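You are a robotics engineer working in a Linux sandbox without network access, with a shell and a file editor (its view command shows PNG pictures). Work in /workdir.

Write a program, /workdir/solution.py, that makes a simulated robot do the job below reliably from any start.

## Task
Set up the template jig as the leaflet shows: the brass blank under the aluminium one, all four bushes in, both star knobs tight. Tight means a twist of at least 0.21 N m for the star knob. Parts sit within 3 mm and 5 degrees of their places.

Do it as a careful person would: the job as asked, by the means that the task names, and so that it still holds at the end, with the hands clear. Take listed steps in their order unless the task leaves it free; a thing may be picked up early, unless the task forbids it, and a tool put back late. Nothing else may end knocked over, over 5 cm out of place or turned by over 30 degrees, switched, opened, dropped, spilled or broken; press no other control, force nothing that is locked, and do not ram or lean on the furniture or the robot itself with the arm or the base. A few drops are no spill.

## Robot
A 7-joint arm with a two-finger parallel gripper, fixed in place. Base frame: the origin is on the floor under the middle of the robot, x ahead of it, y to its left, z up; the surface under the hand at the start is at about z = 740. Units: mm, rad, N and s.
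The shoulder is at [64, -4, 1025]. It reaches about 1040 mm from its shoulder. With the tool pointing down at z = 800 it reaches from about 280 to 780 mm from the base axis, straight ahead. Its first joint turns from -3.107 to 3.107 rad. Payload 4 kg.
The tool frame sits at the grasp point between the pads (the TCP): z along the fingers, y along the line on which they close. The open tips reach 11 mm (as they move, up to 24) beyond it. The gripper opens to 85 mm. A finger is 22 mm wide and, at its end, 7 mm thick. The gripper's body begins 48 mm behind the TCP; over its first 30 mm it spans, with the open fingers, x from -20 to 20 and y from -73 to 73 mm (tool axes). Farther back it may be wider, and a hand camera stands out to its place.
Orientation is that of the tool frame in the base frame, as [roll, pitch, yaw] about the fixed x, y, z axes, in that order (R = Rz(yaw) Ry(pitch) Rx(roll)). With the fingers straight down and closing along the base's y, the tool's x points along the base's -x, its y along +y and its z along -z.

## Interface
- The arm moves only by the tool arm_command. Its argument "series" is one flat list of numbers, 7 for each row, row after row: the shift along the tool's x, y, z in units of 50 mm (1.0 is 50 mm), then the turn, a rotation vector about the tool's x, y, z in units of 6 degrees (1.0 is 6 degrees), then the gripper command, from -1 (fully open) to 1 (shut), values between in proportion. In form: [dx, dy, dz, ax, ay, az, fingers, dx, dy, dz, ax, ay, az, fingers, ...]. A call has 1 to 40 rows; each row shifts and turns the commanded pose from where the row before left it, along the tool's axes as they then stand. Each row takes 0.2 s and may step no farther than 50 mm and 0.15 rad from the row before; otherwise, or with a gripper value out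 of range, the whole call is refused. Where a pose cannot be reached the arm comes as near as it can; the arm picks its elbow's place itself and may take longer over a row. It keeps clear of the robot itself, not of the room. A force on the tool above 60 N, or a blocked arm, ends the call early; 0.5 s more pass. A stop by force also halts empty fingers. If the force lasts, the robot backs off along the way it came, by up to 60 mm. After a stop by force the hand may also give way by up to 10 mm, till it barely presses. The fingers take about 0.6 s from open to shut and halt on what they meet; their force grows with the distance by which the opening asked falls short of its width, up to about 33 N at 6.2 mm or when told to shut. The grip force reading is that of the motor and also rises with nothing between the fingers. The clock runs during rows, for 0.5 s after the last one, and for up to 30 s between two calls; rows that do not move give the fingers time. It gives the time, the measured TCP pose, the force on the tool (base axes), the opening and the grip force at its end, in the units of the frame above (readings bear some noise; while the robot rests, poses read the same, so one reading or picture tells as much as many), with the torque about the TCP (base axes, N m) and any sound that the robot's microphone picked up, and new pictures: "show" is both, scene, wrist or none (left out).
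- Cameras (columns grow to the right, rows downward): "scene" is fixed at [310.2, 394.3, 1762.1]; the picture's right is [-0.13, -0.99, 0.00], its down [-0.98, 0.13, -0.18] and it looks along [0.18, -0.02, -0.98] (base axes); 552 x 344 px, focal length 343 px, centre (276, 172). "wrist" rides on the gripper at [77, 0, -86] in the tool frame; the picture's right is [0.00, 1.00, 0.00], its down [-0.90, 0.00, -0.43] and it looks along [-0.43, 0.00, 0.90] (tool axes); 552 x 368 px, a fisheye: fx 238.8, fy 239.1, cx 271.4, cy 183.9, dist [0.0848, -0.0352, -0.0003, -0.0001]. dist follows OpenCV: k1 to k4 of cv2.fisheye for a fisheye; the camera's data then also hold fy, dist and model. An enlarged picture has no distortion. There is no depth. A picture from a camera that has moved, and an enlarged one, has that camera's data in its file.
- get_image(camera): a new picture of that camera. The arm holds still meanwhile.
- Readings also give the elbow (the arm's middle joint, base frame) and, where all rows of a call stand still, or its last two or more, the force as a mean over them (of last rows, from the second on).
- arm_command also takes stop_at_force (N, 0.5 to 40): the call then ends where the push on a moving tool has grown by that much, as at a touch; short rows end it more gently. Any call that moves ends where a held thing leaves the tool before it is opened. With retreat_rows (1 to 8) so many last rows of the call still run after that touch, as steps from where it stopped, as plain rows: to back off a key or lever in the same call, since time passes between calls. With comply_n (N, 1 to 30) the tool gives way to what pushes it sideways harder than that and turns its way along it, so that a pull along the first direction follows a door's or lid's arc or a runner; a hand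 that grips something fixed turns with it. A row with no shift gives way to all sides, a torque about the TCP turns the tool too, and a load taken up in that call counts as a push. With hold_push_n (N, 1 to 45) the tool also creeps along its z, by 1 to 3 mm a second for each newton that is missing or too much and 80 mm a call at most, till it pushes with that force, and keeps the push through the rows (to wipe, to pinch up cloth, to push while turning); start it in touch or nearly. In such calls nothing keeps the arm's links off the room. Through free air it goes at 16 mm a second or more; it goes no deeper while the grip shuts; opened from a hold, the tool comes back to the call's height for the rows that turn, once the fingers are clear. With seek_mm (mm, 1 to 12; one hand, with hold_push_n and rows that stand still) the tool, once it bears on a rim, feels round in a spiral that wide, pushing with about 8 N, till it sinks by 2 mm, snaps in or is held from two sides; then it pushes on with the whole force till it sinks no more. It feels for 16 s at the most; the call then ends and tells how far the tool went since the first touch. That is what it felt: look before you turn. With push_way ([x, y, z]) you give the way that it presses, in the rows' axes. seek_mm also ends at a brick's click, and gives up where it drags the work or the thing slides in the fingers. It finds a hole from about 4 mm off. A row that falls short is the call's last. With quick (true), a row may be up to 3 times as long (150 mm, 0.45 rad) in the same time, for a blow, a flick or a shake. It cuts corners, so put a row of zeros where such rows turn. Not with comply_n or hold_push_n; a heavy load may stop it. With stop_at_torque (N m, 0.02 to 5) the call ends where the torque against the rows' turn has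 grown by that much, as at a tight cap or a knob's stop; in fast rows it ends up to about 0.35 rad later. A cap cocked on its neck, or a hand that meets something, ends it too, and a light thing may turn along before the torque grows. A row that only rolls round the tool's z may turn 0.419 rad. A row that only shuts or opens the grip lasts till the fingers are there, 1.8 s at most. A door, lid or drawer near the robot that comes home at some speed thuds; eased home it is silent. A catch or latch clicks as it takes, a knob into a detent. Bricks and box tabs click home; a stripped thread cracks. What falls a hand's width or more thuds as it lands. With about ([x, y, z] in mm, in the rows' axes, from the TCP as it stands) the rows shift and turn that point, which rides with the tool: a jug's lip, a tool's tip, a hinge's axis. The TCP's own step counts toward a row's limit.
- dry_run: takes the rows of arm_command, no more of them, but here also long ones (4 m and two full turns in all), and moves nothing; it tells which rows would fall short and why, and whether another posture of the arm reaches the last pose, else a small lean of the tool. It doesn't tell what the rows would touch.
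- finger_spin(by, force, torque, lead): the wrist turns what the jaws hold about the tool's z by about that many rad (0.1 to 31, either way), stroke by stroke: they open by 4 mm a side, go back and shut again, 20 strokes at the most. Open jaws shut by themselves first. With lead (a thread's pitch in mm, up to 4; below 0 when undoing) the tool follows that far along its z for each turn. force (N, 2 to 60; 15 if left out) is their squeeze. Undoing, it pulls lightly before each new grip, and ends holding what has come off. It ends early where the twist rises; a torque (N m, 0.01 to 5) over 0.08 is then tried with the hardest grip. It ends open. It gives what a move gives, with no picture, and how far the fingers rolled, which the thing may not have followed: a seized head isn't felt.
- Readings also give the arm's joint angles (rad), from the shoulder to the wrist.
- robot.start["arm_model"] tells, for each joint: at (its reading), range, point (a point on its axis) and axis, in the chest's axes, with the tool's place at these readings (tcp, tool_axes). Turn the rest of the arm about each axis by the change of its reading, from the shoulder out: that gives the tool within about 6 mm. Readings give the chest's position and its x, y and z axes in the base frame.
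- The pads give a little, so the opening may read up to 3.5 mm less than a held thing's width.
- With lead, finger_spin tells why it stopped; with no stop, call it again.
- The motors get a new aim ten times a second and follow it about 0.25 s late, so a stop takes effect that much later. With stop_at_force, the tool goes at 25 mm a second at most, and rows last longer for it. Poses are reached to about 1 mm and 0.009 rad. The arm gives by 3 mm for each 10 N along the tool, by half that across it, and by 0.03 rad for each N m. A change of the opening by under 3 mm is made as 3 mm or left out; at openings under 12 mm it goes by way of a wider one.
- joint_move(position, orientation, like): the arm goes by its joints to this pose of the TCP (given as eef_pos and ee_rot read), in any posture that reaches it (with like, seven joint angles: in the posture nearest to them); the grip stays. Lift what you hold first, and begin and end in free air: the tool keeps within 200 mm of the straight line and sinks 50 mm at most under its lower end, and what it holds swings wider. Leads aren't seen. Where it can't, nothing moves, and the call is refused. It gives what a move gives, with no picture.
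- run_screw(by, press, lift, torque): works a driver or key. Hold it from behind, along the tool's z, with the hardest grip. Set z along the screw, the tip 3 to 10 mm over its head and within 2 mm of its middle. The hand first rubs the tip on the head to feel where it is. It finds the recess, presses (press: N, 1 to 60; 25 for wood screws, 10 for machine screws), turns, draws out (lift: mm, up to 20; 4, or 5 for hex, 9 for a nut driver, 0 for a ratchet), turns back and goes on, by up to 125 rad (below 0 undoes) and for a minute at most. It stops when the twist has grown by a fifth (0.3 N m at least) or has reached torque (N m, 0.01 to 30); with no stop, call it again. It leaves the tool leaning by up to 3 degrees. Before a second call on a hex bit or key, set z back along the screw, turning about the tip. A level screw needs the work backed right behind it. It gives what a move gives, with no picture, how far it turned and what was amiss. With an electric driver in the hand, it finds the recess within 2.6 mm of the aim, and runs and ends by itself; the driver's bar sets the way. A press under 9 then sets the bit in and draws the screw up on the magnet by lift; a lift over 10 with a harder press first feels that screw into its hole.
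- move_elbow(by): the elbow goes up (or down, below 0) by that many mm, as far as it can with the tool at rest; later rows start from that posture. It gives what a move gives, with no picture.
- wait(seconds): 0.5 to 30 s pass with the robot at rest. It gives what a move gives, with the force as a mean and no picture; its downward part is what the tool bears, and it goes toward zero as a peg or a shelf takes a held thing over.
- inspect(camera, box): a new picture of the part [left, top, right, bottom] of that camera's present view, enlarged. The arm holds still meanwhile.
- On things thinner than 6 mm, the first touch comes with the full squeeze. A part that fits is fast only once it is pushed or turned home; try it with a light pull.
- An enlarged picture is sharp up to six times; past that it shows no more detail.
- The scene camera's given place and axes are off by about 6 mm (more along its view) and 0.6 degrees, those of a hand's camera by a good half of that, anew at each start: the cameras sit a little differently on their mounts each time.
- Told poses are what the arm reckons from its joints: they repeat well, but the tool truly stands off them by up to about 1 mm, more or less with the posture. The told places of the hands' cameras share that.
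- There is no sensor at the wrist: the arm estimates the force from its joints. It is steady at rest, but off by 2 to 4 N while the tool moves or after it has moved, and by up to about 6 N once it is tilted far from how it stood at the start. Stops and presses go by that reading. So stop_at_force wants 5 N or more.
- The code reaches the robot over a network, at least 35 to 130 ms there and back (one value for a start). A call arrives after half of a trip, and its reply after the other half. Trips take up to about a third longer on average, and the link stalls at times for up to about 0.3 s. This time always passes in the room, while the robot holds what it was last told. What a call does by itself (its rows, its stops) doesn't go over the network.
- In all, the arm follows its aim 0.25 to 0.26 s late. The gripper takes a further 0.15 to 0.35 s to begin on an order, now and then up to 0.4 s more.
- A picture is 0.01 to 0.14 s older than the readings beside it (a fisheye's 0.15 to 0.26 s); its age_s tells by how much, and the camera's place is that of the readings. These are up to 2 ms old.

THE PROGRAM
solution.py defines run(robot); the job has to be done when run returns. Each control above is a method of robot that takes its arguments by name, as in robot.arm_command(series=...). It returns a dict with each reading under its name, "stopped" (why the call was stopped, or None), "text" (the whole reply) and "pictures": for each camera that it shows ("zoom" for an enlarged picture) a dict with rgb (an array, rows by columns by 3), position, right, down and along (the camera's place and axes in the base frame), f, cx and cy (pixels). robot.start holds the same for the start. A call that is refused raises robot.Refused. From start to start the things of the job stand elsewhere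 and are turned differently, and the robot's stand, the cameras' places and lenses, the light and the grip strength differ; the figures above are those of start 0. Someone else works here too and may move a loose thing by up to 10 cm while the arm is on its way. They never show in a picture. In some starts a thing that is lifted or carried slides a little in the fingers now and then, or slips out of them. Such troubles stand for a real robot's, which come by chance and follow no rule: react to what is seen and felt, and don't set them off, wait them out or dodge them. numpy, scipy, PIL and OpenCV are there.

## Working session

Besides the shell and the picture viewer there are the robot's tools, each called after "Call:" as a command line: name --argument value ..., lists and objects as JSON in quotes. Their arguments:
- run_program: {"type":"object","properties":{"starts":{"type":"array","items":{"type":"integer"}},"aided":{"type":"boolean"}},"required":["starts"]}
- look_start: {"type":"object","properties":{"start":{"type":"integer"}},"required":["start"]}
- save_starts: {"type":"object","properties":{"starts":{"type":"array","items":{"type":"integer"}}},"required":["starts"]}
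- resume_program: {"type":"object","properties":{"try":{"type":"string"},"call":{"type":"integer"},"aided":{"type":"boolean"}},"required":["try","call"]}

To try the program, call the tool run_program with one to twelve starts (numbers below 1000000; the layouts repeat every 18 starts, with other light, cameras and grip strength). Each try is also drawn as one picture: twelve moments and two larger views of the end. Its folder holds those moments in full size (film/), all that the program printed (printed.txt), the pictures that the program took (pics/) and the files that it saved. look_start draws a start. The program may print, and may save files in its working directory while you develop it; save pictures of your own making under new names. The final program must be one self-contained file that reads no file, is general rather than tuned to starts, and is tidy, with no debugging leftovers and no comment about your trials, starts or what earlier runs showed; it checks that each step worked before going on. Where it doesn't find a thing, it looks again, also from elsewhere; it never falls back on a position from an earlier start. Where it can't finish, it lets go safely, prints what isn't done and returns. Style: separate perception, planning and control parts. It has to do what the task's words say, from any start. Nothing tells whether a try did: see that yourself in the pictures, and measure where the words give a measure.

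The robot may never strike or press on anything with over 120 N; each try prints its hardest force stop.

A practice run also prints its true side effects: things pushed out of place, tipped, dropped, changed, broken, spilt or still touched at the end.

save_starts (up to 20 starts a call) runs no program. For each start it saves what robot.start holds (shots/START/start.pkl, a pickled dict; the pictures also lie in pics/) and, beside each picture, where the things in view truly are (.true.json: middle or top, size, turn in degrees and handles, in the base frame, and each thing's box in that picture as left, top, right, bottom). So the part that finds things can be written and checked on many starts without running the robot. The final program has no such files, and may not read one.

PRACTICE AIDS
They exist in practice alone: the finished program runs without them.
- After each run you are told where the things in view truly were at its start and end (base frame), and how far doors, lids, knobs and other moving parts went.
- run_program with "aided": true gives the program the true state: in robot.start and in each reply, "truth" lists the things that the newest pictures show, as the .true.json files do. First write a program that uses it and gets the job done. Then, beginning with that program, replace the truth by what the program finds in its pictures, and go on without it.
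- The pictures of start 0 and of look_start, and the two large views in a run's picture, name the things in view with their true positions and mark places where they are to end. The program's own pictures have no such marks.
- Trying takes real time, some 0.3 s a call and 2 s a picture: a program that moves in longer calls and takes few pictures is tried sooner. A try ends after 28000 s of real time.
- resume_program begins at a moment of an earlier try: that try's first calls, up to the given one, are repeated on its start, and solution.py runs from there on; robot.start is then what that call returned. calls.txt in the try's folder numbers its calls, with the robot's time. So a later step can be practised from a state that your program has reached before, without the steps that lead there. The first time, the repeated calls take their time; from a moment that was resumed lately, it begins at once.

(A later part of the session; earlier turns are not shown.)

View /workdir/dev/a.png

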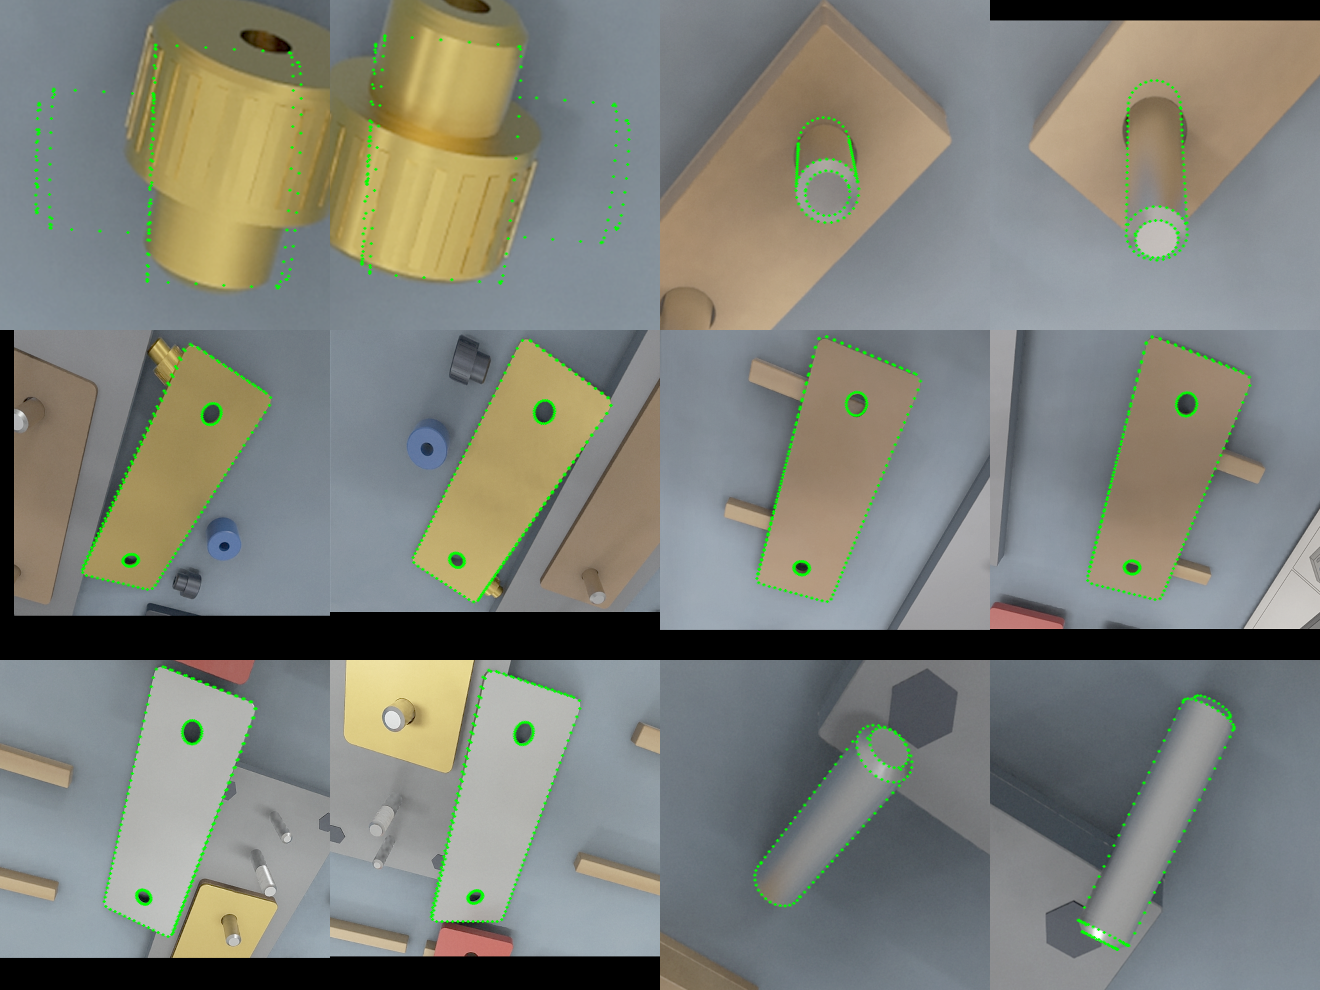

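```bash
cd /workdir; wc -l src/*.py; cat src/1_models.py
```

```text
   384 src/1_models.py
   447 src/2_perception.py
   291 src/3_planning.py
   508 src/4_control.py
  1567 src/all.py
  3197 total
"""Sets up the template jig as its leaflet shows.

  geometry    poses, and the solids that everything is built from
  models      the parts of the kit, their seats on the base, and the hand
  perception  finds parts by their edges in the pictures, and maps the bench
  planning    chooses grasps, viewpoints and routes that are in reach and clear
  control     moves the arm, and checks each step of the job

Units are mm, rad and N. A pose is a 4 x 4 matrix, in the robot's base frame unless told otherwise.
"""
from dataclasses import dataclass
from functools import cached_property, lru_cache
from itertools import product

import cv2
import numpy as np
from numpy.linalg import inv, norm
from scipy.optimize import least_squares
from scipy.spatial.transform import Rotation


class Setback(Exception):
    """A step did not work, but may if it is tried afresh."""


class Unfinished(Exception):
    """The job cannot go on."""


# ======================================================================================== geometry

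UP = np.array([0.0, 0.0, 1.0])


def pose(at=(0, 0, 0), turn=(0, 0, 0)):
    """The pose at a point, turned by a rotation vector."""
    matrix = np.eye(4)
    matrix[:3, :3] = cv2.Rodrigues(np.array(turn, float))[0]
    matrix[:3, 3] = at
    return matrix


def rolled(angle):
    return pose(turn=(angle, 0, 0))


def pitched(angle):
    return pose(turn=(0, angle, 0))


def yawed(angle):
    return pose(turn=(0, 0, angle))


def raised(poses, height):
    return pose((0, 0, height)) @ poses


def carry(poses, points):
    """Points of a frame as seen from outside it; takes one pose or a stack of them."""
    moved = np.asarray(points) @ poses[..., :3, :3].swapaxes(-1, -2)
    return moved + (poses[:3, 3] if poses.ndim == 2 else poses[:, None, :3, 3])


def turn_of(matrix):
    return Rotation.from_matrix(matrix[..., :3, :3]).as_rotvec()


def heading_of(poses):
    return np.arctan2(poses[..., 1, 0], poses[..., 0, 0])


def nudged(start, by, axes):
    """A pose shifted and turned by six numbers, along and about the axes of another frame."""
    return axes @ pose(by[:3], by[3:6]) @ inv(axes) @ start


def wrap(angle):
    return (angle + np.pi) % (2 * np.pi) - np.pi


class Prism:
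    """An upright block with rounded corners, given by its half sizes."""
    SKIN = 0.15  # a line of sight may graze it this deeply

    def __init__(self, half_x, half_y, low, high, corner=0.0, x=0.0, y=0.0):
        self.half = np.array([half_x, half_y, (high - low) / 2])
        self.centre = np.array([x, y, (low + high) / 2])
        self.low, self.high, self.corner = low, high, corner

    def distance(self, xy):
        """How far points, given from the centre, lie outside the outline."""
        over = np.abs(xy) - self.half[:2] + self.corner
        return norm(np.maximum(over, 0), axis=-1) + np.minimum(over.max(-1), 0) - self.corner

    def contour(self, angles):
        ways = np.stack([np.cos(angles), np.sin(angles)], 1)
        return np.sign(ways) * (self.half[:2] - self.corner) + self.corner * ways

    def rim(self, z, spacing=None):
        """Points and tangents spread evenly round the outline, at a height."""
        loop = self.contour((np.arange(241) + 0.5) * np.pi / 120)
        run = np.r_[0, np.cumsum(norm(np.diff(loop, axis=0), axis=1))]
        count = int(np.ceil(run[-1] / spacing if spacing else 5 * np.sqrt(run[-1])))

        def along(offset):
            at = ((np.arange(count) + 0.5) * run[-1] / count + offset) % run[-1]
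            return np.stack([np.interp(at, run, loop[:, 0]) + self.centre[0],
                             np.interp(at, run, loop[:, 1]) + self.centre[1], np.full(count, z)], 1)

        tangents = along(0.2) - along(-0.2)
        return along(0), tangents / norm(tangents, axis=1, keepdims=True)

    def flanks(self, eye):
        """Points on the two lines where a cylinder's side turns away from the eye."""
        away = eye[:2] - self.centre[:2]
        if self.corner < self.half[0] or norm(away) <= self.corner:
            return np.zeros((0, 3))
        angles = np.arctan2(away[1], away[0]) + np.array([-1, 1]) * np.arccos(self.corner / norm(away))
        heights = np.arange(self.low + 1.5, self.high - 1, 2.0)
        feet = self.contour(angles) + self.centre[:2]
        return np.array([[*foot, z] for foot in feet for z in heights]).reshape(-1, 3)

    def hides(self, points, eye):
        """Whether the block lies between each point and the eye."""
        start, way = points - self.centre, eye - points + 1e-9
        first, second = (self.SKIN - self.half - start) / way, (self.half - self.SKIN - start) / way
        enter = np.maximum(np.minimum(first, second).max(1), 0)
        leave = np.minimum(np.maximum(first, second).min(1), 1)
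        hidden = enter < leave
        if hidden.any():
            steps = np.linspace(enter[hidden], leave[hidden], 9)[..., None]
            hidden[hidden] = self.distance(start[hidden, :2] + steps * way[hidden, :2]).min(0) < -self.SKIN
        return hidden

    def shell(self, spacing):
        """Points all over the block's sides and through the middle of its ends."""
        heights = np.linspace(self.low, self.high, int(np.ceil(2 * self.half[2] / spacing)) + 1)
        ends = [self.centre + [0, 0, side * self.half[2]] for side in (-1, 1)]
        corners = self.contour(np.pi * np.array([0.25, 0.75, 1.25, 1.75])) + self.centre[:2]
        return np.vstack([self.rim(z, spacing)[0] for z in heights] + ends
                         + [[*corner, z] for corner in corners for z in heights])


class Star(Prism):
    """An upright block with six lobes, from its radius along x and its radius along y."""

    def __init__(self, radius_x, radius_y, low, high, x=0.0, y=0.0):
        outer = max(radius_x, radius_y)
        super().__init__(outer, outer, low, high, 0.0, x, y)
        self.mean, self.wave = (radius_x + radius_y) / 2, (radius_x - radius_y) / 2

    def radius(self, angles):
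        return self.mean + self.wave * np.cos(6 * angles)

    def distance(self, xy):
        return norm(xy, axis=-1) - self.radius(np.arctan2(xy[..., 1], xy[..., 0]))

    def contour(self, angles):
        return self.radius(angles)[:, None] * np.stack([np.cos(angles), np.sin(angles)], 1)


def cylinder(radius, low, high, x=0.0, y=0.0):
    return Prism(radius, radius, low, high, radius, x, y)


# ========================================================================================== models

@dataclass(frozen=True, eq=False)
class Grip:
    """A pair of opposite faces to hold a part by."""
    width: float
    frame: np.ndarray  # midway between the faces, with y across them
    half_x: float      # half the size of the faces; nought where the pads meet a round side
    half_z: float
    cost: float


def by_sides(width, low, high, half_length=0.0, heading=0.0, cost=0.0):
    return Grip(width, pose((0, 0, (low + high) / 2), (0, 0, heading)), half_length, (high - low) / 2, cost)


def by_ends(height, half_x, half_y):
    """The last resort for a part that lies toppled against something."""
    return Grip(height, pose((0, 0, height / 2), (-np.pi / 2, 0, 0)), half_x, half_y, 5)


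@dataclass(eq=False)
class Shape:
    """A kind of thing. Its frame lies in the middle of its underside, with z up as it is fitted."""
    name: str
    prisms: list          # the bulkiest comes first
    holes: tuple = ()
    colour: str = None
    turns: int = 1        # how many turns about z look alike
    flips: bool = False   # whether it looks alike upside down
    tilts: tuple = ()     # the degrees by which it can lie toppled
    grips: tuple = ()
    drop: float = 0.0     # how far it may slide into its seat by its own weight
    sure: float = 0.5     # the score from which it counts as seen

    @cached_property
    def height(self):
        return max(prism.high for prism in self.prisms)

    @cached_property
    def rims(self):
        rims = [block.rim(z) for block in (*self.prisms, *self.holes) for z in (block.low, block.high)]
        return np.vstack([points for points, _ in rims]), np.vstack([tangents for _, tangents in rims])

    @cached_property
    def radius(self):
        return norm(self.rims[0][:, :2], axis=1).max()

    @cached_property
    def span(self):
        """How far it reaches from its middle."""
        return norm(self.rims[0] - UP * self.height / 2, axis=1).max()

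    @cached_property
    def shell(self):
        return np.vstack([prism.shell(8) for prism in self.prisms])

    @cached_property
    def symmetries(self):
        sides = [np.eye(4)] + [pose((0, 0, self.height), (np.pi, 0, 0))] * self.flips
        return np.array([side @ yawed(2 * np.pi * i / self.turns) for side in sides for i in range(self.turns)])

    def rest(self, tilt):
        """The pose in which it lies on the plane z = 0, tilted by some degrees, over the origin."""
        lying = rolled(np.radians(tilt)) @ pose((0, 0, -self.height / 2))
        return raised(lying, -carry(lying, self.rims[0])[:, 2].min())

    def hides(self, points, eye):
        return np.any([prism.hides(points, eye) for prism in self.prisms], axis=0)

    def edges(self, eye):
        """Points and tangents of the edges that show from a point in the shape's frame."""
        flanks = np.vstack([prism.flanks(eye) for prism in self.prisms])
        points = np.vstack([self.rims[0], flanks])
        tangents = np.vstack([self.rims[1], np.tile(UP, (len(flanks), 1))])
        shown = ~self.hides(points, eye)
        return points[shown], tangents[shown]


@dataclass(eq=False)
class Thing:
    shape: Shape
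    pose: np.ndarray
    score: float = 0.0  # the share of its edges that the pictures bear out
    eased: bool = False  # whether it has been set down where it is easy to take

    @property
    def middle(self):
        return carry(self.pose, UP * self.shape.height / 2)

    @property
    def tilt(self):
        upness = np.clip(self.pose[2, 2], -1, 1)
        return np.arccos(abs(upness) if self.shape.flips else upness)

    @property
    def outline(self):
        return carry(self.pose, self.shape.rims[0])

    @property
    def seen(self):
        return self.score > self.shape.sure

    def nearest(self, goal):
        """Of the poses that look alike, the one that is turned least from a goal."""
        alike = self.pose @ self.shape.symmetries
        return alike[norm(turn_of(inv(goal) @ alike), axis=1).argmin()]

    def hides(self, points, eye):
        inward = inv(self.pose)
        return self.shape.hides(carry(inward, points), carry(inward, eye))


ROUND = 24  # the turns in which a round part is offered to the planner
SIDES = (1, -1)
PIN_X, STUD_X, PEG_X, SOCKET_X = 53.0, 100.0, 126.0, 22.0
STUD_TOP, PEG_TOP, BATTEN_HEIGHT, PIN_FOOT = 62.7, 50.6, 12.0, 4.5


def plate(name, colour, thickness, bores=()):
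    holes = [cylinder(radius, 0, thickness, side * x) for x, radius in ((PIN_X, 5.45), *bores) for side in SIDES]
    return Shape(name, [Prism(75, 28, 0, thickness, 4)], holes, colour, turns=2, flips=True,
                 grips=[by_sides(56, 0, thickness, 45)], drop=7, sure=0.65)


def bush(name, colour, head, shank, bore):
    prisms = [cylinder(head, 8, 17.4), cylinder(head - 0.6, 12, 18), cylinder(shank, 1, 8), cylinder(shank - 1, 0, 4)]
    return Shape(name, prisms, [cylinder(bore, 0, 18)], colour, turns=ROUND, tilts=(66, 90, 180),
                 grips=[by_sides(2 * head, 8, 18), by_ends(18, 3, 3)], drop=3)


BASE = Shape(
    'base',
    [Prism(145, 45, 0, 16)]
    + [cylinder(radius, 16, top, side * x) for side in SIDES
       for x, radius, top in ((STUD_X, 4, STUD_TOP - 1), (STUD_X, 3, STUD_TOP),
                              (PEG_X, 3, PEG_TOP - 1.2), (PEG_X, 1.8, PEG_TOP))]
    + [Star(5.33, 6.0, 16, 16.8, x * 132.2, y * 33.1) for x, y in product(SIDES, SIDES)],
    [cylinder(5.25, PIN_FOOT, 16, side * PIN_X) for side in SIDES], turns=2)
HOLDER = Shape('pin holder', [Prism(39, 15.5, 0, 20)], [cylinder(5.8, 4, 20, side * SOCKET_X) for side in SIDES],
               'wood', turns=2, sure=0.4)
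BATTENS = Shape('battens', [Prism(5, 39, 0, BATTEN_HEIGHT, x=side * 37.5) for side in SIDES])  # under each plate
PIN = Shape('locating pin', [cylinder(5, 1.5, 43.5), cylinder(3.5, 0, 45)], turns=ROUND, flips=True,
            tilts=(90,), grips=[by_sides(10, 21, 45), by_ends(45, 3, 3)], drop=3)
BOARD = plate('backing board', 'wood', 6)
BRASS_BLANK = plate('brass blank', 'brass', 3)
ALUMINIUM_BLANK = plate('aluminium blank', 'grey', 3)
TEMPLATE = plate('drill template', 'red', 8, ((34, 6.85), (11, 5.0)))
PLATES = (BOARD, BRASS_BLANK, ALUMINIUM_BLANK, TEMPLATE)
LARGE_BUSH = bush('large bush', 'grey', 9.5, 6.5, 3.4)
SMALL_BUSH = bush('small bush', None, 8.0, 4.7, 1.95)
THUMB_NUT = Shape('thumb nut', [cylinder(9, 2.6, 11.8), cylinder(8.5, 6, 12.5)], [cylinder(2.85, 0, 12.5)],
                  'brass', turns=ROUND)  # of another kit, and much like a bush
SPACER = Shape('heel spacer', [cylinder(11, 0, 20)], [cylinder(3.4, 0, 20)], 'blue', turns=ROUND, flips=True,
               tilts=(90,), grips=[by_sides(22, 0, 20), by_ends(20, 8, 8)], drop=6)
CLAMP = Shape('strap clamp', [Prism(37, 11, 0, 10, 3)], [cylinder(4.73, 0, 10), cylinder(3.7, 0, 10, 26)], 'grey',
              flips=True, tilts=(90,), drop=4,
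              grips=[by_sides(22, 0, 10, 30), by_sides(22, 0, 10, 30, np.pi), by_ends(10, 30, 11),
                     by_sides(74, 0, 10, 7, np.pi / 2, 2), by_sides(74, 0, 10, 7, -np.pi / 2, 2)])
KNOB = Shape('star knob', [Star(16.3, 12.2, 18, 28.7), cylinder(8, 0, 18)], (), 'grey',
             turns=6, tilts=(69, 90, 180), drop=3,
             grips=[by_sides(29.4, 17, 29, 8), by_sides(32.6, 17, 29, 0, np.pi / 2, 3), by_ends(28.7, 6, 6)])


@dataclass(frozen=True)
class Seat:
    """Where a part belongs, in the base's frame."""
    shape: Shape
    x: float
    z: float
    yaw: float = 0.0

    @property
    def pose(self):
        return pose((self.x, 0, self.z), (0, 0, self.yaw))


KNOB_TRAVEL = 7.7  # from where a knob rests on the end of the thread down to the clamp
SEATS = (  # in the leaflet's order
    *(Seat(PIN, side * PIN_X, PIN_FOOT) for side in SIDES),
    Seat(BOARD, 0, 16),
    Seat(BRASS_BLANK, 0, 22),
    Seat(ALUMINIUM_BLANK, 0, 25),
    Seat(TEMPLATE, 0, 28),
    *(Seat(SMALL_BUSH, side * 11, 28) for side in SIDES),
    *(Seat(LARGE_BUSH, side * 34, 28) for side in SIDES),
    *(Seat(SPACER, side * PEG_X, 16) for side in SIDES),
    *(Seat(CLAMP, side * STUD_X, 36, np.arccos(side)) for side in SIDES),
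    *(Seat(KNOB, side * STUD_X, 46 + KNOB_TRAVEL) for side in SIDES),
)

FULL_OPENING = 85.0
PAD_HALF = 11.0


def finger_tip(opening):
    """How far the fingers reach beyond the TCP: they swing on links, and so advance as they shut."""
    return np.sqrt(57.15 ** 2 - (opening / 2 - 5.1) ** 2) - 32.2


def finger_prisms(opening, play=0.0):
    """Pads, finger backs and knuckles in the tool frame, swept over some more opening on each side."""
    tip = finger_tip(opening)
    return [Prism(half_x, (thick + play) / 2, tip - back, tip - front, y=side * (opening + thick + play) / 2)
            for half_x, thick, front, back in ((PAD_HALF, 7, 0, 37), (9, 14, 7, 37), (20, 28, 37, 65))
            for side in SIDES]


PALM = Prism(20, 73, -100, -42)
WRIST = [cylinder(52, -360, -92),                 # the wrist itself
         Prism(26, 23, -130, -78, x=81),          # the camera
         Prism(32, 56, -170, -129, 20, x=60),     # the vision module
         Prism(16, 24, -135, -78, x=-43)]         # the cable box


def hand_at(tool, opening):
    """What the wrist camera sees of the hand."""
    return Thing(Shape('hand', finger_prisms(opening) + [PALM]), tool)
```

```bash
cd /workdir; cat src/2_perception.py | head -420
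```

```text
# ====================================================================================== perception

ON_LEVEL = np.array([6, 6, 0.3, 0.002, 0.002, 0.1])  # how far off a thing may be that stands on a known level
UNSURE = np.array([6, 6, 3, 0.05, 0.05, 0.15])
ANYHOW = np.array([6, 6, 5, 0.2, 0.2, 0.2])
SHARP = 0.12
FINE = (1.2, 0.7, 0.4, 0.25)  # the distances, in mm, within which edges are matched, pass by pass


def camera_pose(picture):
    axes = np.stack([picture['right'], picture['down'], picture['along']], 1)
    return pose(picture['position'], turn_of(axes))


def lens(picture, points):
    """The pixels at which points of the camera's frame appear."""
    depth = np.maximum(points[..., 2:], 1.0)
    slope = points[..., :2] / depth
    if 'dist' in picture:
        spread = np.maximum(norm(slope, axis=-1, keepdims=True), 1e-9)
        angle = np.arctan(spread)
        slope = slope / spread * angle * np.polyval([*picture['dist'][::-1], 1], angle ** 2)
    return slope * [picture['f'], picture.get('fy', picture['f'])] + [picture['cx'], picture['cy']]


def sample(image, pixels):
    pixels = pixels.astype(np.float32)
    return cv2.remap(image, pixels[..., 0], pixels[..., 1], cv2.INTER_LINEAR)


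def tint(rgb):
    """Redness and blueness on a log scale, where a colour cast is a mere offset."""
    red, green, blue = np.moveaxis(np.log(rgb + 8.0), -1, 0)
    return np.stack([red - green, blue - green], -1)


class EdgeMap:
    """The edges of an image: their energy, and their direction as a doubled angle, which ignores polarity."""

    def __init__(self, rgb, valid):
        image = cv2.GaussianBlur(np.sqrt(rgb.astype(np.float32) + 10), (0, 0), 0.8)
        across, down = (cv2.Sobel(image, cv2.CV_32F, *order, scale=1 / 8) for order in ((1, 0), (0, 1)))
        self.tensor = np.stack([(across ** 2 - down ** 2).sum(2), (2 * across * down).sum(2),
                                (across ** 2 + down ** 2).sum(2)], -1)
        self.tensor *= valid[..., None]
        energy = self.tensor[..., 2]
        self.grain = 5 * float(np.median(energy[energy > 0])) + 1e-3 if energy.any() else 1.0
        around = (energy + cv2.GaussianBlur(energy, (0, 0), 2)) / 2 + self.grain
        self.field = self.tensor[..., :2] / around[..., None]


def doubled(normals):
    return np.stack([normals[:, 0] ** 2 - normals[:, 1] ** 2, 2 * normals[:, 0] * normals[:, 1]], 1)


class View:
    """A picture, with the pose of what carries the camera and the camera's mount on that."""

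    def __init__(self, picture, carrier, mount, blockers=(), heeded=None):
        self.picture, self.carrier, self.mount, self.blockers = picture, carrier, mount, list(blockers)
        self.rgb = picture['rgb']
        self.heeded = np.ones(self.rgb.shape[:2], np.uint8) if heeded is None else heeded

    @property
    def camera(self):
        return self.carrier @ self.mount

    @property
    def eye(self):
        return self.camera[:3, 3]

    @cached_property
    def edge_map(self):
        return EdgeMap(self.rgb, self.heeded)

    def project(self, points):
        return lens(self.picture, carry(inv(self.camera), points))

    def scale(self, point):
        """Pixels to the mm at a point."""
        return self.picture['f'] / max(carry(inv(self.camera), point)[2], 50)

    def shows(self, points, others=()):
        pixels = self.project(points)
        shown = np.all((pixels > 3) & (pixels < np.array(self.rgb.shape[1::-1]) - 4), axis=1)
        for thing in (*self.blockers, *others):
            shown[shown] = ~thing.hides(points[shown], self.eye)
        return shown

    def from_above(self, frame, half, step):
        """The picture laid on a frame's xy plane, with y along the rows; and where that is valid."""
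        line = np.arange(-half, half + step / 2, step)
        grid = carry(frame, np.stack(np.broadcast_arrays(line[None, :], line[:, None], 0.0), -1).reshape(-1, 3))
        grid = grid.reshape(len(line), len(line), 3)
        blur = 0.35 * step * self.scale(frame[:3, 3])
        pixels = self.project(grid)
        image = sample(cv2.GaussianBlur(self.rgb, (0, 0), blur) if blur > 0.6 else self.rgb, pixels)
        coarse = grid[::4, ::4]
        valid = self.shows(coarse.reshape(-1, 3)).reshape(coarse.shape[:2]).astype(np.uint8)
        valid = cv2.erode(np.kron(valid, np.ones((4, 4), np.uint8)), np.ones((11, 11), np.uint8))
        return image, valid[:len(line), :len(line)] * sample(self.heeded, pixels) > 0

    def beyond(self, things, frame, ignored):
        """An enlarged view without what known things account for, and without some cells of a bench map.

        Of broad things only the edges are left out, since a part may lie on top of them.
        """
        corners = np.float32(list(product((-40, 40), repeat=2))) + carry(inv(frame), self.eye)[:2]
        to_picture = cv2.findHomography(corners + BenchMap.HALF,
                                        self.project(carry(frame, np.c_[corners, np.zeros(4)])))[0]
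        heeded = 1 - cv2.warpPerspective(ignored.astype(np.uint8), to_picture, self.rgb.shape[1::-1])
        for thing in (*things, *self.blockers):
            width = int(self.scale(thing.middle) * (10 if thing.shape is BATTENS else 3)) + 2
            for block in (*thing.shape.prisms, *thing.shape.holes):
                rims = carry(thing.pose, [block.rim(z, 2)[0] for z in (block.low, block.high)])
                if carry(inv(self.camera), rims)[..., 2].min() > 25:
                    rims = np.rint(self.project(rims)).astype(np.int32)
                    hull = cv2.convexHull(np.vstack(rims))
                    cv2.polylines(heeded, [*rims, hull], True, 0, width)
                    if block.half[:2].min() < 12 or thing in self.blockers:
                        cv2.fillConvexPoly(heeded, hull, 0)
        return View(self.picture, self.carrier, self.mount, self.blockers, heeded)

    def on_level(self, pixel, level):
        """The point at a height that a pixel of an enlarged picture shows."""
        slope = (np.asarray(pixel) - [self.picture['cx'], self.picture['cy']]) / self.picture['f']
        ray = self.camera[:3, :3] @ [*slope, 1]
        return self.eye + ray * (level - self.eye[2]) / ray[2]

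    def tint_of(self, thing):
        bulk = thing.shape.prisms[0]
        outline = self.project(carry(thing.pose, np.vstack([bulk.rim(z)[0] for z in (bulk.low, bulk.high)])))
        inside = np.zeros(self.rgb.shape[:2], np.uint8)
        cv2.fillConvexPoly(inside, cv2.convexHull(np.clip(outline, -5000, 5000).astype(np.int32)), 1)
        return np.median(tint(self.rgb[inside > 0]), axis=0) if inside.any() else np.full(2, np.nan)

    @cached_property
    def table_tint(self):
        """The table is the bluest of the large areas in view."""
        tints = tint(cv2.blur(self.rgb, (5, 5))[::4, ::4]).reshape(-1, 2)
        blueness = tints[:, 1] - tints[:, 0]
        return np.median(tints[np.abs(blueness - np.percentile(blueness, 85)) < 0.05], axis=0)


class Trace:
    """The edges of a thing that a view should show."""

    def __init__(self, view, thing, others=()):
        points, tangents = thing.shape.edges(carry(inv(thing.pose), view.eye))
        shown = view.shows(carry(thing.pose, points), others)
        self.view, self.points, self.tangents = view, points[shown], tangents[shown]
        self.share = shown.mean()
        self.scale = view.scale(thing.middle)
        self.worth = max(thing.shape.radius, thing.shape.height) / 2  # so many independent points; neighbours err alike

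    def pixels(self, seen_at):
        """The edge points' pixels, with the thing at a pose in the camera's frame."""
        return lens(self.view.picture, carry(seen_at, self.points))

    def normals(self, seen_at):
        way = lens(self.view.picture, carry(seen_at, self.points + 0.01 * self.tangents)) - self.pixels(seen_at)
        return way[:, ::-1] * [-1, 1] / np.maximum(norm(way, axis=1, keepdims=True), 1e-9)

    def best_shift(self, seen_at, reach):
        """The shift in the picture, of so many mm at the most, that lays the edges best on the picture's."""
        step = max(1.0, reach * self.scale / 20)
        line = np.arange(-20, 21) * step
        shifts = np.stack(np.meshgrid(line, line), -1).reshape(-1, 2)
        shifts = shifts[norm(shifts, axis=1) <= reach * self.scale]
        field = cv2.GaussianBlur(self.view.edge_map.field, (0, 0), max(0.7 * step, 0.3 * self.scale))
        found = sample(field, self.pixels(seen_at)[:, None] + shifts)
        return shifts[np.argmax(np.einsum('psk,pk->s', found, doubled(self.normals(seen_at))))]

    def match(self, seen_at, within):
        """For each edge point: how far along its normal the picture's edge lies, and how surely."""
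        width = max(within * self.scale, 0.9)
        offsets = np.arange(-np.ceil(5 * width), np.ceil(5 * width) + 1) / 2
        normals, edges = self.normals(seen_at), self.view.edge_map
        line = self.pixels(seen_at)[:, None] + offsets[:, None] * normals[:, None]
        sideways = normals[:, None, ::-1] * [-1, 1] * min(0.3 * self.scale, 2)
        tensor = sum(sample(edges.tensor, line + side * sideways) for side in (-1, 0, 1)) / 3
        lined_up = np.einsum('pok,pk->po', tensor[..., :2], doubled(normals))
        strength = cv2.GaussianBlur(np.sqrt(np.maximum(2 * lined_up - tensor[..., 2], 0)), (5, 1), 1.0)
        before, here, after = strength[:, :-2], strength[:, 1:-1], strength[:, 2:]
        places = offsets[1:-1] + 0.25 * (before - after) / np.minimum(before - 2 * here + after, -1e-9)
        peaks = (here >= before) & (here > after)
        merit = peaks * here / (here + np.sqrt(edges.grain)) * np.exp(-0.5 * (places / width) ** 2)
        best = (np.arange(len(merit)), merit.argmax(1))
        return np.where(peaks, places, 0)[best], merit[best]


def align(traces, seen_at, spread, reach=0.0, passes=FINE):
    """Finds the numbers that lay the traces on their pictures, and the score there.

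    seen_at(numbers, trace) gives the traced thing's pose in the camera's frame. The numbers are
    expected within about `spread` of nought, and the edges within `reach` of where they are drawn.
    """
    traces = [trace for trace in traces if len(trace.points) >= 12]
    numbers = np.zeros(len(spread))
    if not traces:
        return numbers, 0.0

    def improve(findings):
        stiffness, pull = np.eye(len(spread)), -numbers / spread
        for trace, (offsets, weights) in zip(traces, findings):
            pixels, normals = trace.pixels(seen_at(numbers, trace)), trace.normals(seen_at(numbers, trace))
            slopes = np.stack([((trace.pixels(seen_at(numbers + nudge, trace)) - pixels) * normals).sum(1)
                               for nudge in np.diag(spread) / 100], 1) * 100
            weights = weights * trace.worth / max(len(offsets), 60) / max(0.12 * trace.scale, 0.4) ** 2
            stiffness += slopes.T @ (slopes * weights[:, None])
            pull += slopes.T @ (offsets * weights)
        return numbers + spread * np.linalg.solve(stiffness, pull)

    if reach:
        drawn = [seen_at(numbers, trace) for trace in traces]
        numbers = improve([(trace.normals(at) @ trace.best_shift(at, reach), np.ones(len(trace.points)))
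                           for trace, at in zip(traces, drawn)])
    for within in np.repeat(passes, 2):
        numbers = improve([trace.match(seen_at(numbers, trace), within) for trace in traces])
    merits = [trace.match(seen_at(numbers, trace), 0.35)[1].mean() * min(1, 2.5 * trace.share) for trace in traces]
    return numbers, float(np.mean(merits))


def refine(views, thing, spread=ON_LEVEL, reach=0.0, others=(), axes=np.eye(4), passes=FINE):
    """The thing where the views show it. The spread is along and about the given axes, through its middle."""
    pivot = pose(thing.middle, turn_of(axes))
    numbers, score = align([Trace(view, thing, others) for view in views],
                           lambda by, trace: inv(trace.view.camera) @ nudged(thing.pose, by, pivot),
                           np.asarray(spread, float), reach, passes)
    return Thing(thing.shape, nudged(thing.pose, numbers, pivot), score)


def stencil(cells, normals, half):
    """An image of edge points, given in cells from its middle, for matching with an EdgeMap's field."""
    cells = np.clip(np.rint(cells).astype(int) + half, 0, 2 * half)
    image = np.zeros((2 * half + 1, 2 * half + 1, 2), np.float32)
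    np.add.at(image, (cells[:, 1], cells[:, 0]), doubled(normals) / len(cells))
    return image


def propose(view, shape, spot, radius, count, step=None):
    """The likeliest places of a shape that stands upright at the spot's height, within a square round the spot."""
    step = step or (1.0 if shape.radius < 40 else 2.0)
    level, half, reach = shape.prisms[0].high, int(shape.radius / step) + 2, int(np.ceil(radius / step))
    points, tangents = shape.edges(UP * 1e5)
    top = np.abs(points[:, 2] - level) < 2
    count_of_turns = 1 if shape.turns == ROUND else int(2 * np.pi / shape.turns * shape.radius / (2.5 * step)) + 1
    turns = [yawed(2 * np.pi / shape.turns * i / count_of_turns) for i in range(count_of_turns)]
    field = EdgeMap(*view.from_above(pose(spot + UP * level), (reach + half) * step, step)).field
    scores = np.array([cv2.matchTemplate(field, stencil(carry(turn, points[top])[:, :2] / step,
                                                        carry(turn @ yawed(np.pi / 2), tangents[top]), half),
                                         cv2.TM_CCORR) for turn in turns])
    best, found = scores.max(0), []
    for _ in range(count):
        _, score, _, (column, row) = cv2.minMaxLoc(best)
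        place = pose(spot + step * np.array([column - reach, row - reach, 0]))
        found.append(Thing(shape, place @ turns[scores[:, row, column].argmax()], score))
        cv2.circle(best, (column, row), int(shape.prisms[0].half[:2].min() / step), -1.0, -1)
    return found


@lru_cache(maxsize=None)
def attitudes(shape):
    """Poses about the shape's middle that cover every way in which it may come to rest."""
    headings = np.arange(0, np.pi if shape.turns == 2 else 2 * np.pi, min(5 / shape.span, 0.3))
    if shape.turns > 2:
        pitches, rolls = [0], range(0, 91 if shape.flips else 181, 15)
    else:
        pitches, rolls = range(-20, 21, 10), [*range(-45, 46, 15), *[-70, 70, 90] * bool(shape.tilts)]
    spins = (0, 20, 40) if shape is KNOB else [0]
    return [yawed(heading) @ pitched(pitch) @ rolled(roll) @ yawed(spin) @ pose(-UP * shape.height / 2)
            for heading, (pitch, roll, spin) in product(headings, np.radians(list(product(pitches, rolls, spins))))
            if shape.turns < ROUND or roll % np.pi or not heading]


def glimpse(views, shape, spot, reach):
    """For each attitude of a shape, the place near a spot at which the views show it best; the likeliest first."""
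    step = max(shape.span / 30, 1.0)
    line = np.arange(-reach, reach + 1, step)
    places = spot + np.stack(np.meshgrid(line, line, line), -1).reshape(-1, 3)
    half, leeway = int(1.2 * shape.span / step), int(1.8 * reach / step)
    crops = []
    for view in views:
        cell, middle, size = step * view.scale(spot), view.project(spot), 2 * (half + leeway) + 1
        pixels = middle + cell * (np.moveaxis(np.mgrid[:size, :size][::-1], 0, -1) - half - leeway)
        field = sample(cv2.GaussianBlur(view.edge_map.field, (0, 0), cell), pixels)
        shifts = np.clip(np.rint((view.project(places) - middle) / cell).astype(int) + leeway, 0, 2 * leeway)
        crops.append((view, cell, middle, field, shifts @ [1, 2 * leeway + 1]))
    found = []
    for attitude in attitudes(shape):
        thing, scores = Thing(shape, pose(spot) @ attitude), 0
        for view, cell, middle, field, shifts in crops:
            points, tangents = shape.edges(carry(inv(thing.pose), view.eye))
            start, ahead = (view.project(carry(thing.pose, at)) for at in (points, points + 0.01 * tangents))
            normals = (ahead - start)[:, ::-1] * [-1, 1] / (norm(ahead - start, axis=1, keepdims=True) + 1e-9)
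            fit = cv2.matchTemplate(field, stencil((start - middle) / cell, normals, half), cv2.TM_CCORR)
            scores = scores + fit.ravel()[shifts] / len(views)
        found.append(Thing(shape, pose(places[scores.argmax()]) @ attitude, scores.max()))
    return sorted(found, key=lambda thing: -thing.score)


def novelties(view, shape, spot, count):
    """The points, at the spot's height, round which a view shows the most edges within a shape's size."""
    scale, image = view.scale(spot), np.sqrt(view.rgb.astype(np.float32) + 10)
    sharp = norm(cv2.GaussianBlur(image, (0, 0), 1) - cv2.GaussianBlur(image, (0, 0), 2), axis=2)  # shadows are soft
    strength = np.clip(sharp / SHARP - 1, 0, 1) * view.heeded
    size = int((shape.span + 5) * scale)
    dome = np.maximum(1 - (np.hypot(*np.mgrid[-size:size + 1, -size:size + 1]) / size) ** 4, 0)
    length = cv2.filter2D(strength, -1, dome, borderType=cv2.BORDER_CONSTANT) / (3 * scale)  # of edge, in mm
    found = []
    while len(found) < count and length.max() > 0.6 * shape.span:
        pixel = cv2.minMaxLoc(length)[3]
        found.append(view.on_level(pixel, spot[2]))
        cv2.circle(length, pixel, int(1.5 * size), 0.0, -1)
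    return found


def has_colour(view, thing):
    """Whether a thing's colour, measured against the table's, suits its shape."""
    red, blue = view.tint_of(thing) - view.table_tint
    return {None: True,
            'wood': red > 0.2 and blue < -0.22 and red > -0.62 * blue,
            'brass': blue < -0.35 and red < -0.62 * blue,
            'red': red > 0.55 and red > -1.8 * blue,
            'grey': red < 0.35 and -0.35 < blue < 0.2,
            'blue': blue > 0.12}[thing.shape.colour]


def detect(view, shape, spot, radius):
    """The things of a shape that a view shows standing upright at the spot's height, round the spot."""
    found = [refine([view], guess, ON_LEVEL, 3) for guess in propose(view, shape, spot, radius, 4)
             if guess.score > 0.2 and has_colour(view, guess)]
    return [thing for thing in found if thing.seen]


def in_fingers(view, expected):
    """A held part, given in the tool's frame, where it shows. It may have slid down, or been knocked askew."""
    thing = Thing(expected.shape, view.carrier @ expected.pose)
    across = view.carrier[:3, 1]
    jaws = pose(thing.middle, UP * np.arctan2(-across[0], across[1]))

    def fit(slide, pitch, spread, reach, doubt):
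        start = Thing(thing.shape, nudged(thing.pose, [0, 0, -slide, 0, np.radians(pitch), 0], jaws))
        found = refine([view], start, spread, reach, axes=jaws)
        return found.score - doubt, found

    findings = [fit(0, 0, [0.6, 0.6, 0.5, 0.003, 0.005, 0.003], 2, 0)]
    findings += [fit(slide, 0, [0.4, 0.6, 2, 0.003, 0.005, 0.003], 2, 0.03) for slide in np.arange(2, 22, 2.5)]
    if max(merit for merit, _ in findings) < 0.6:
        findings += [fit(slide, pitch, [5, 0.6, 5, 0.01, 0.1, 0.01], 10, 0.08)
                     for slide in (0, 6) for pitch in (0, 6, -6, 14, -14, 25, -25)]
    _, best = max(findings, key=lambda finding: finding[0])
    return Thing(expected.shape, inv(view.carrier) @ best.pose, best.score)


def fits(part, goal):
    """Whether a part stands at a goal, with some margin to what the job allows."""
    error = inv(goal) @ part.nearest(goal)
    shift = part.middle - carry(goal, UP * part.shape.height / 2)
    turn = turn_of(error)[:2 if part.shape.turns > 2 else 3]  # round parts and knobs may stand turned anyhow
    return norm(shift[:2]) < 2 and abs(shift[2]) < 2.2 and norm(turn) < np.radians(4.5)


def overlap(first, second):
    """Whether two sightings claim the same room."""
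    def reaches_into(one, other):
        bulk = other.shape.prisms[0]
        inside = carry(inv(other.pose) @ one.pose, one.shape.prisms[0].centre) - bulk.centre
        return bulk.distance(inside[:2]) < 3 and abs(inside[2]) < bulk.half[2] + one.shape.height / 5
    return reaches_into(first, second) or reaches_into(second, first)


def distinct(sightings, known=()):
    """The best sighting of each thing, leaving out what is known already.

    Glare bleaches brass, but nothing tints aluminium: a blank that looks yellow in any view is the brass one.
    """
    kept = []
    for thing in sorted(sightings, key=lambda thing: -thing.score - 0.2 * (thing.shape is BRASS_BLANK)):
        if not any(overlap(thing, other) for other in (*known, *kept)):
            kept.append(thing)
    return kept


def calibrate(views, base):
    """The wrist camera's true mount and the base's pose, from views of the base from many sides."""
    mount = views[0].mount
    loose = np.array([6, 6, 6, 0.008, 0.008, 0.02])
    seen = {view: inv(view.camera) @ refine([view], base, loose, 14, passes=(3, 2, *FINE)).pose for view in views}
    spread = np.array([8, 8, 8, 0.002, 0.002, 0.03, 4, 4, 4, 0.01, 0.01, 0.01])

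    def placed(by):
        return base.pose @ pose(by[:3], by[3:6]), mount @ pose(by[6:9], by[9:])

    def misfit(by):
        at, mounted = placed(by)
        errors = [inv(at) @ view.carrier @ mounted @ seen[view] for view in views]
        return np.concatenate([np.r_[error[:3, 3], 100 * turn_of(error)] for error in errors] + [by / spread / 3])

    start = least_squares(misfit, np.zeros(12), loss='soft_l1', f_scale=0.5, x_scale=spread).x

    def seen_at(by, trace):
        at, mounted = placed(start + by)
        return inv(trace.view.carrier @ mounted) @ at

    numbers, score = align([Trace(view, base) for view in views], seen_at, spread, passes=(1.0, 0.7, 0.5))
    at, mounted = placed(start + numbers)
    return mounted, Thing(BASE, pose(at[:3, 3], UP * heading_of(at)), score)


def disc(radius):
    return cv2.getStructuringElement(cv2.MORPH_ELLIPSE, (2 * radius + 1, 2 * radius + 1))


def grown(mask, cells):
    return cv2.distanceTransform((~mask).astype(np.uint8), cv2.DIST_L2, 5) <= cells
```

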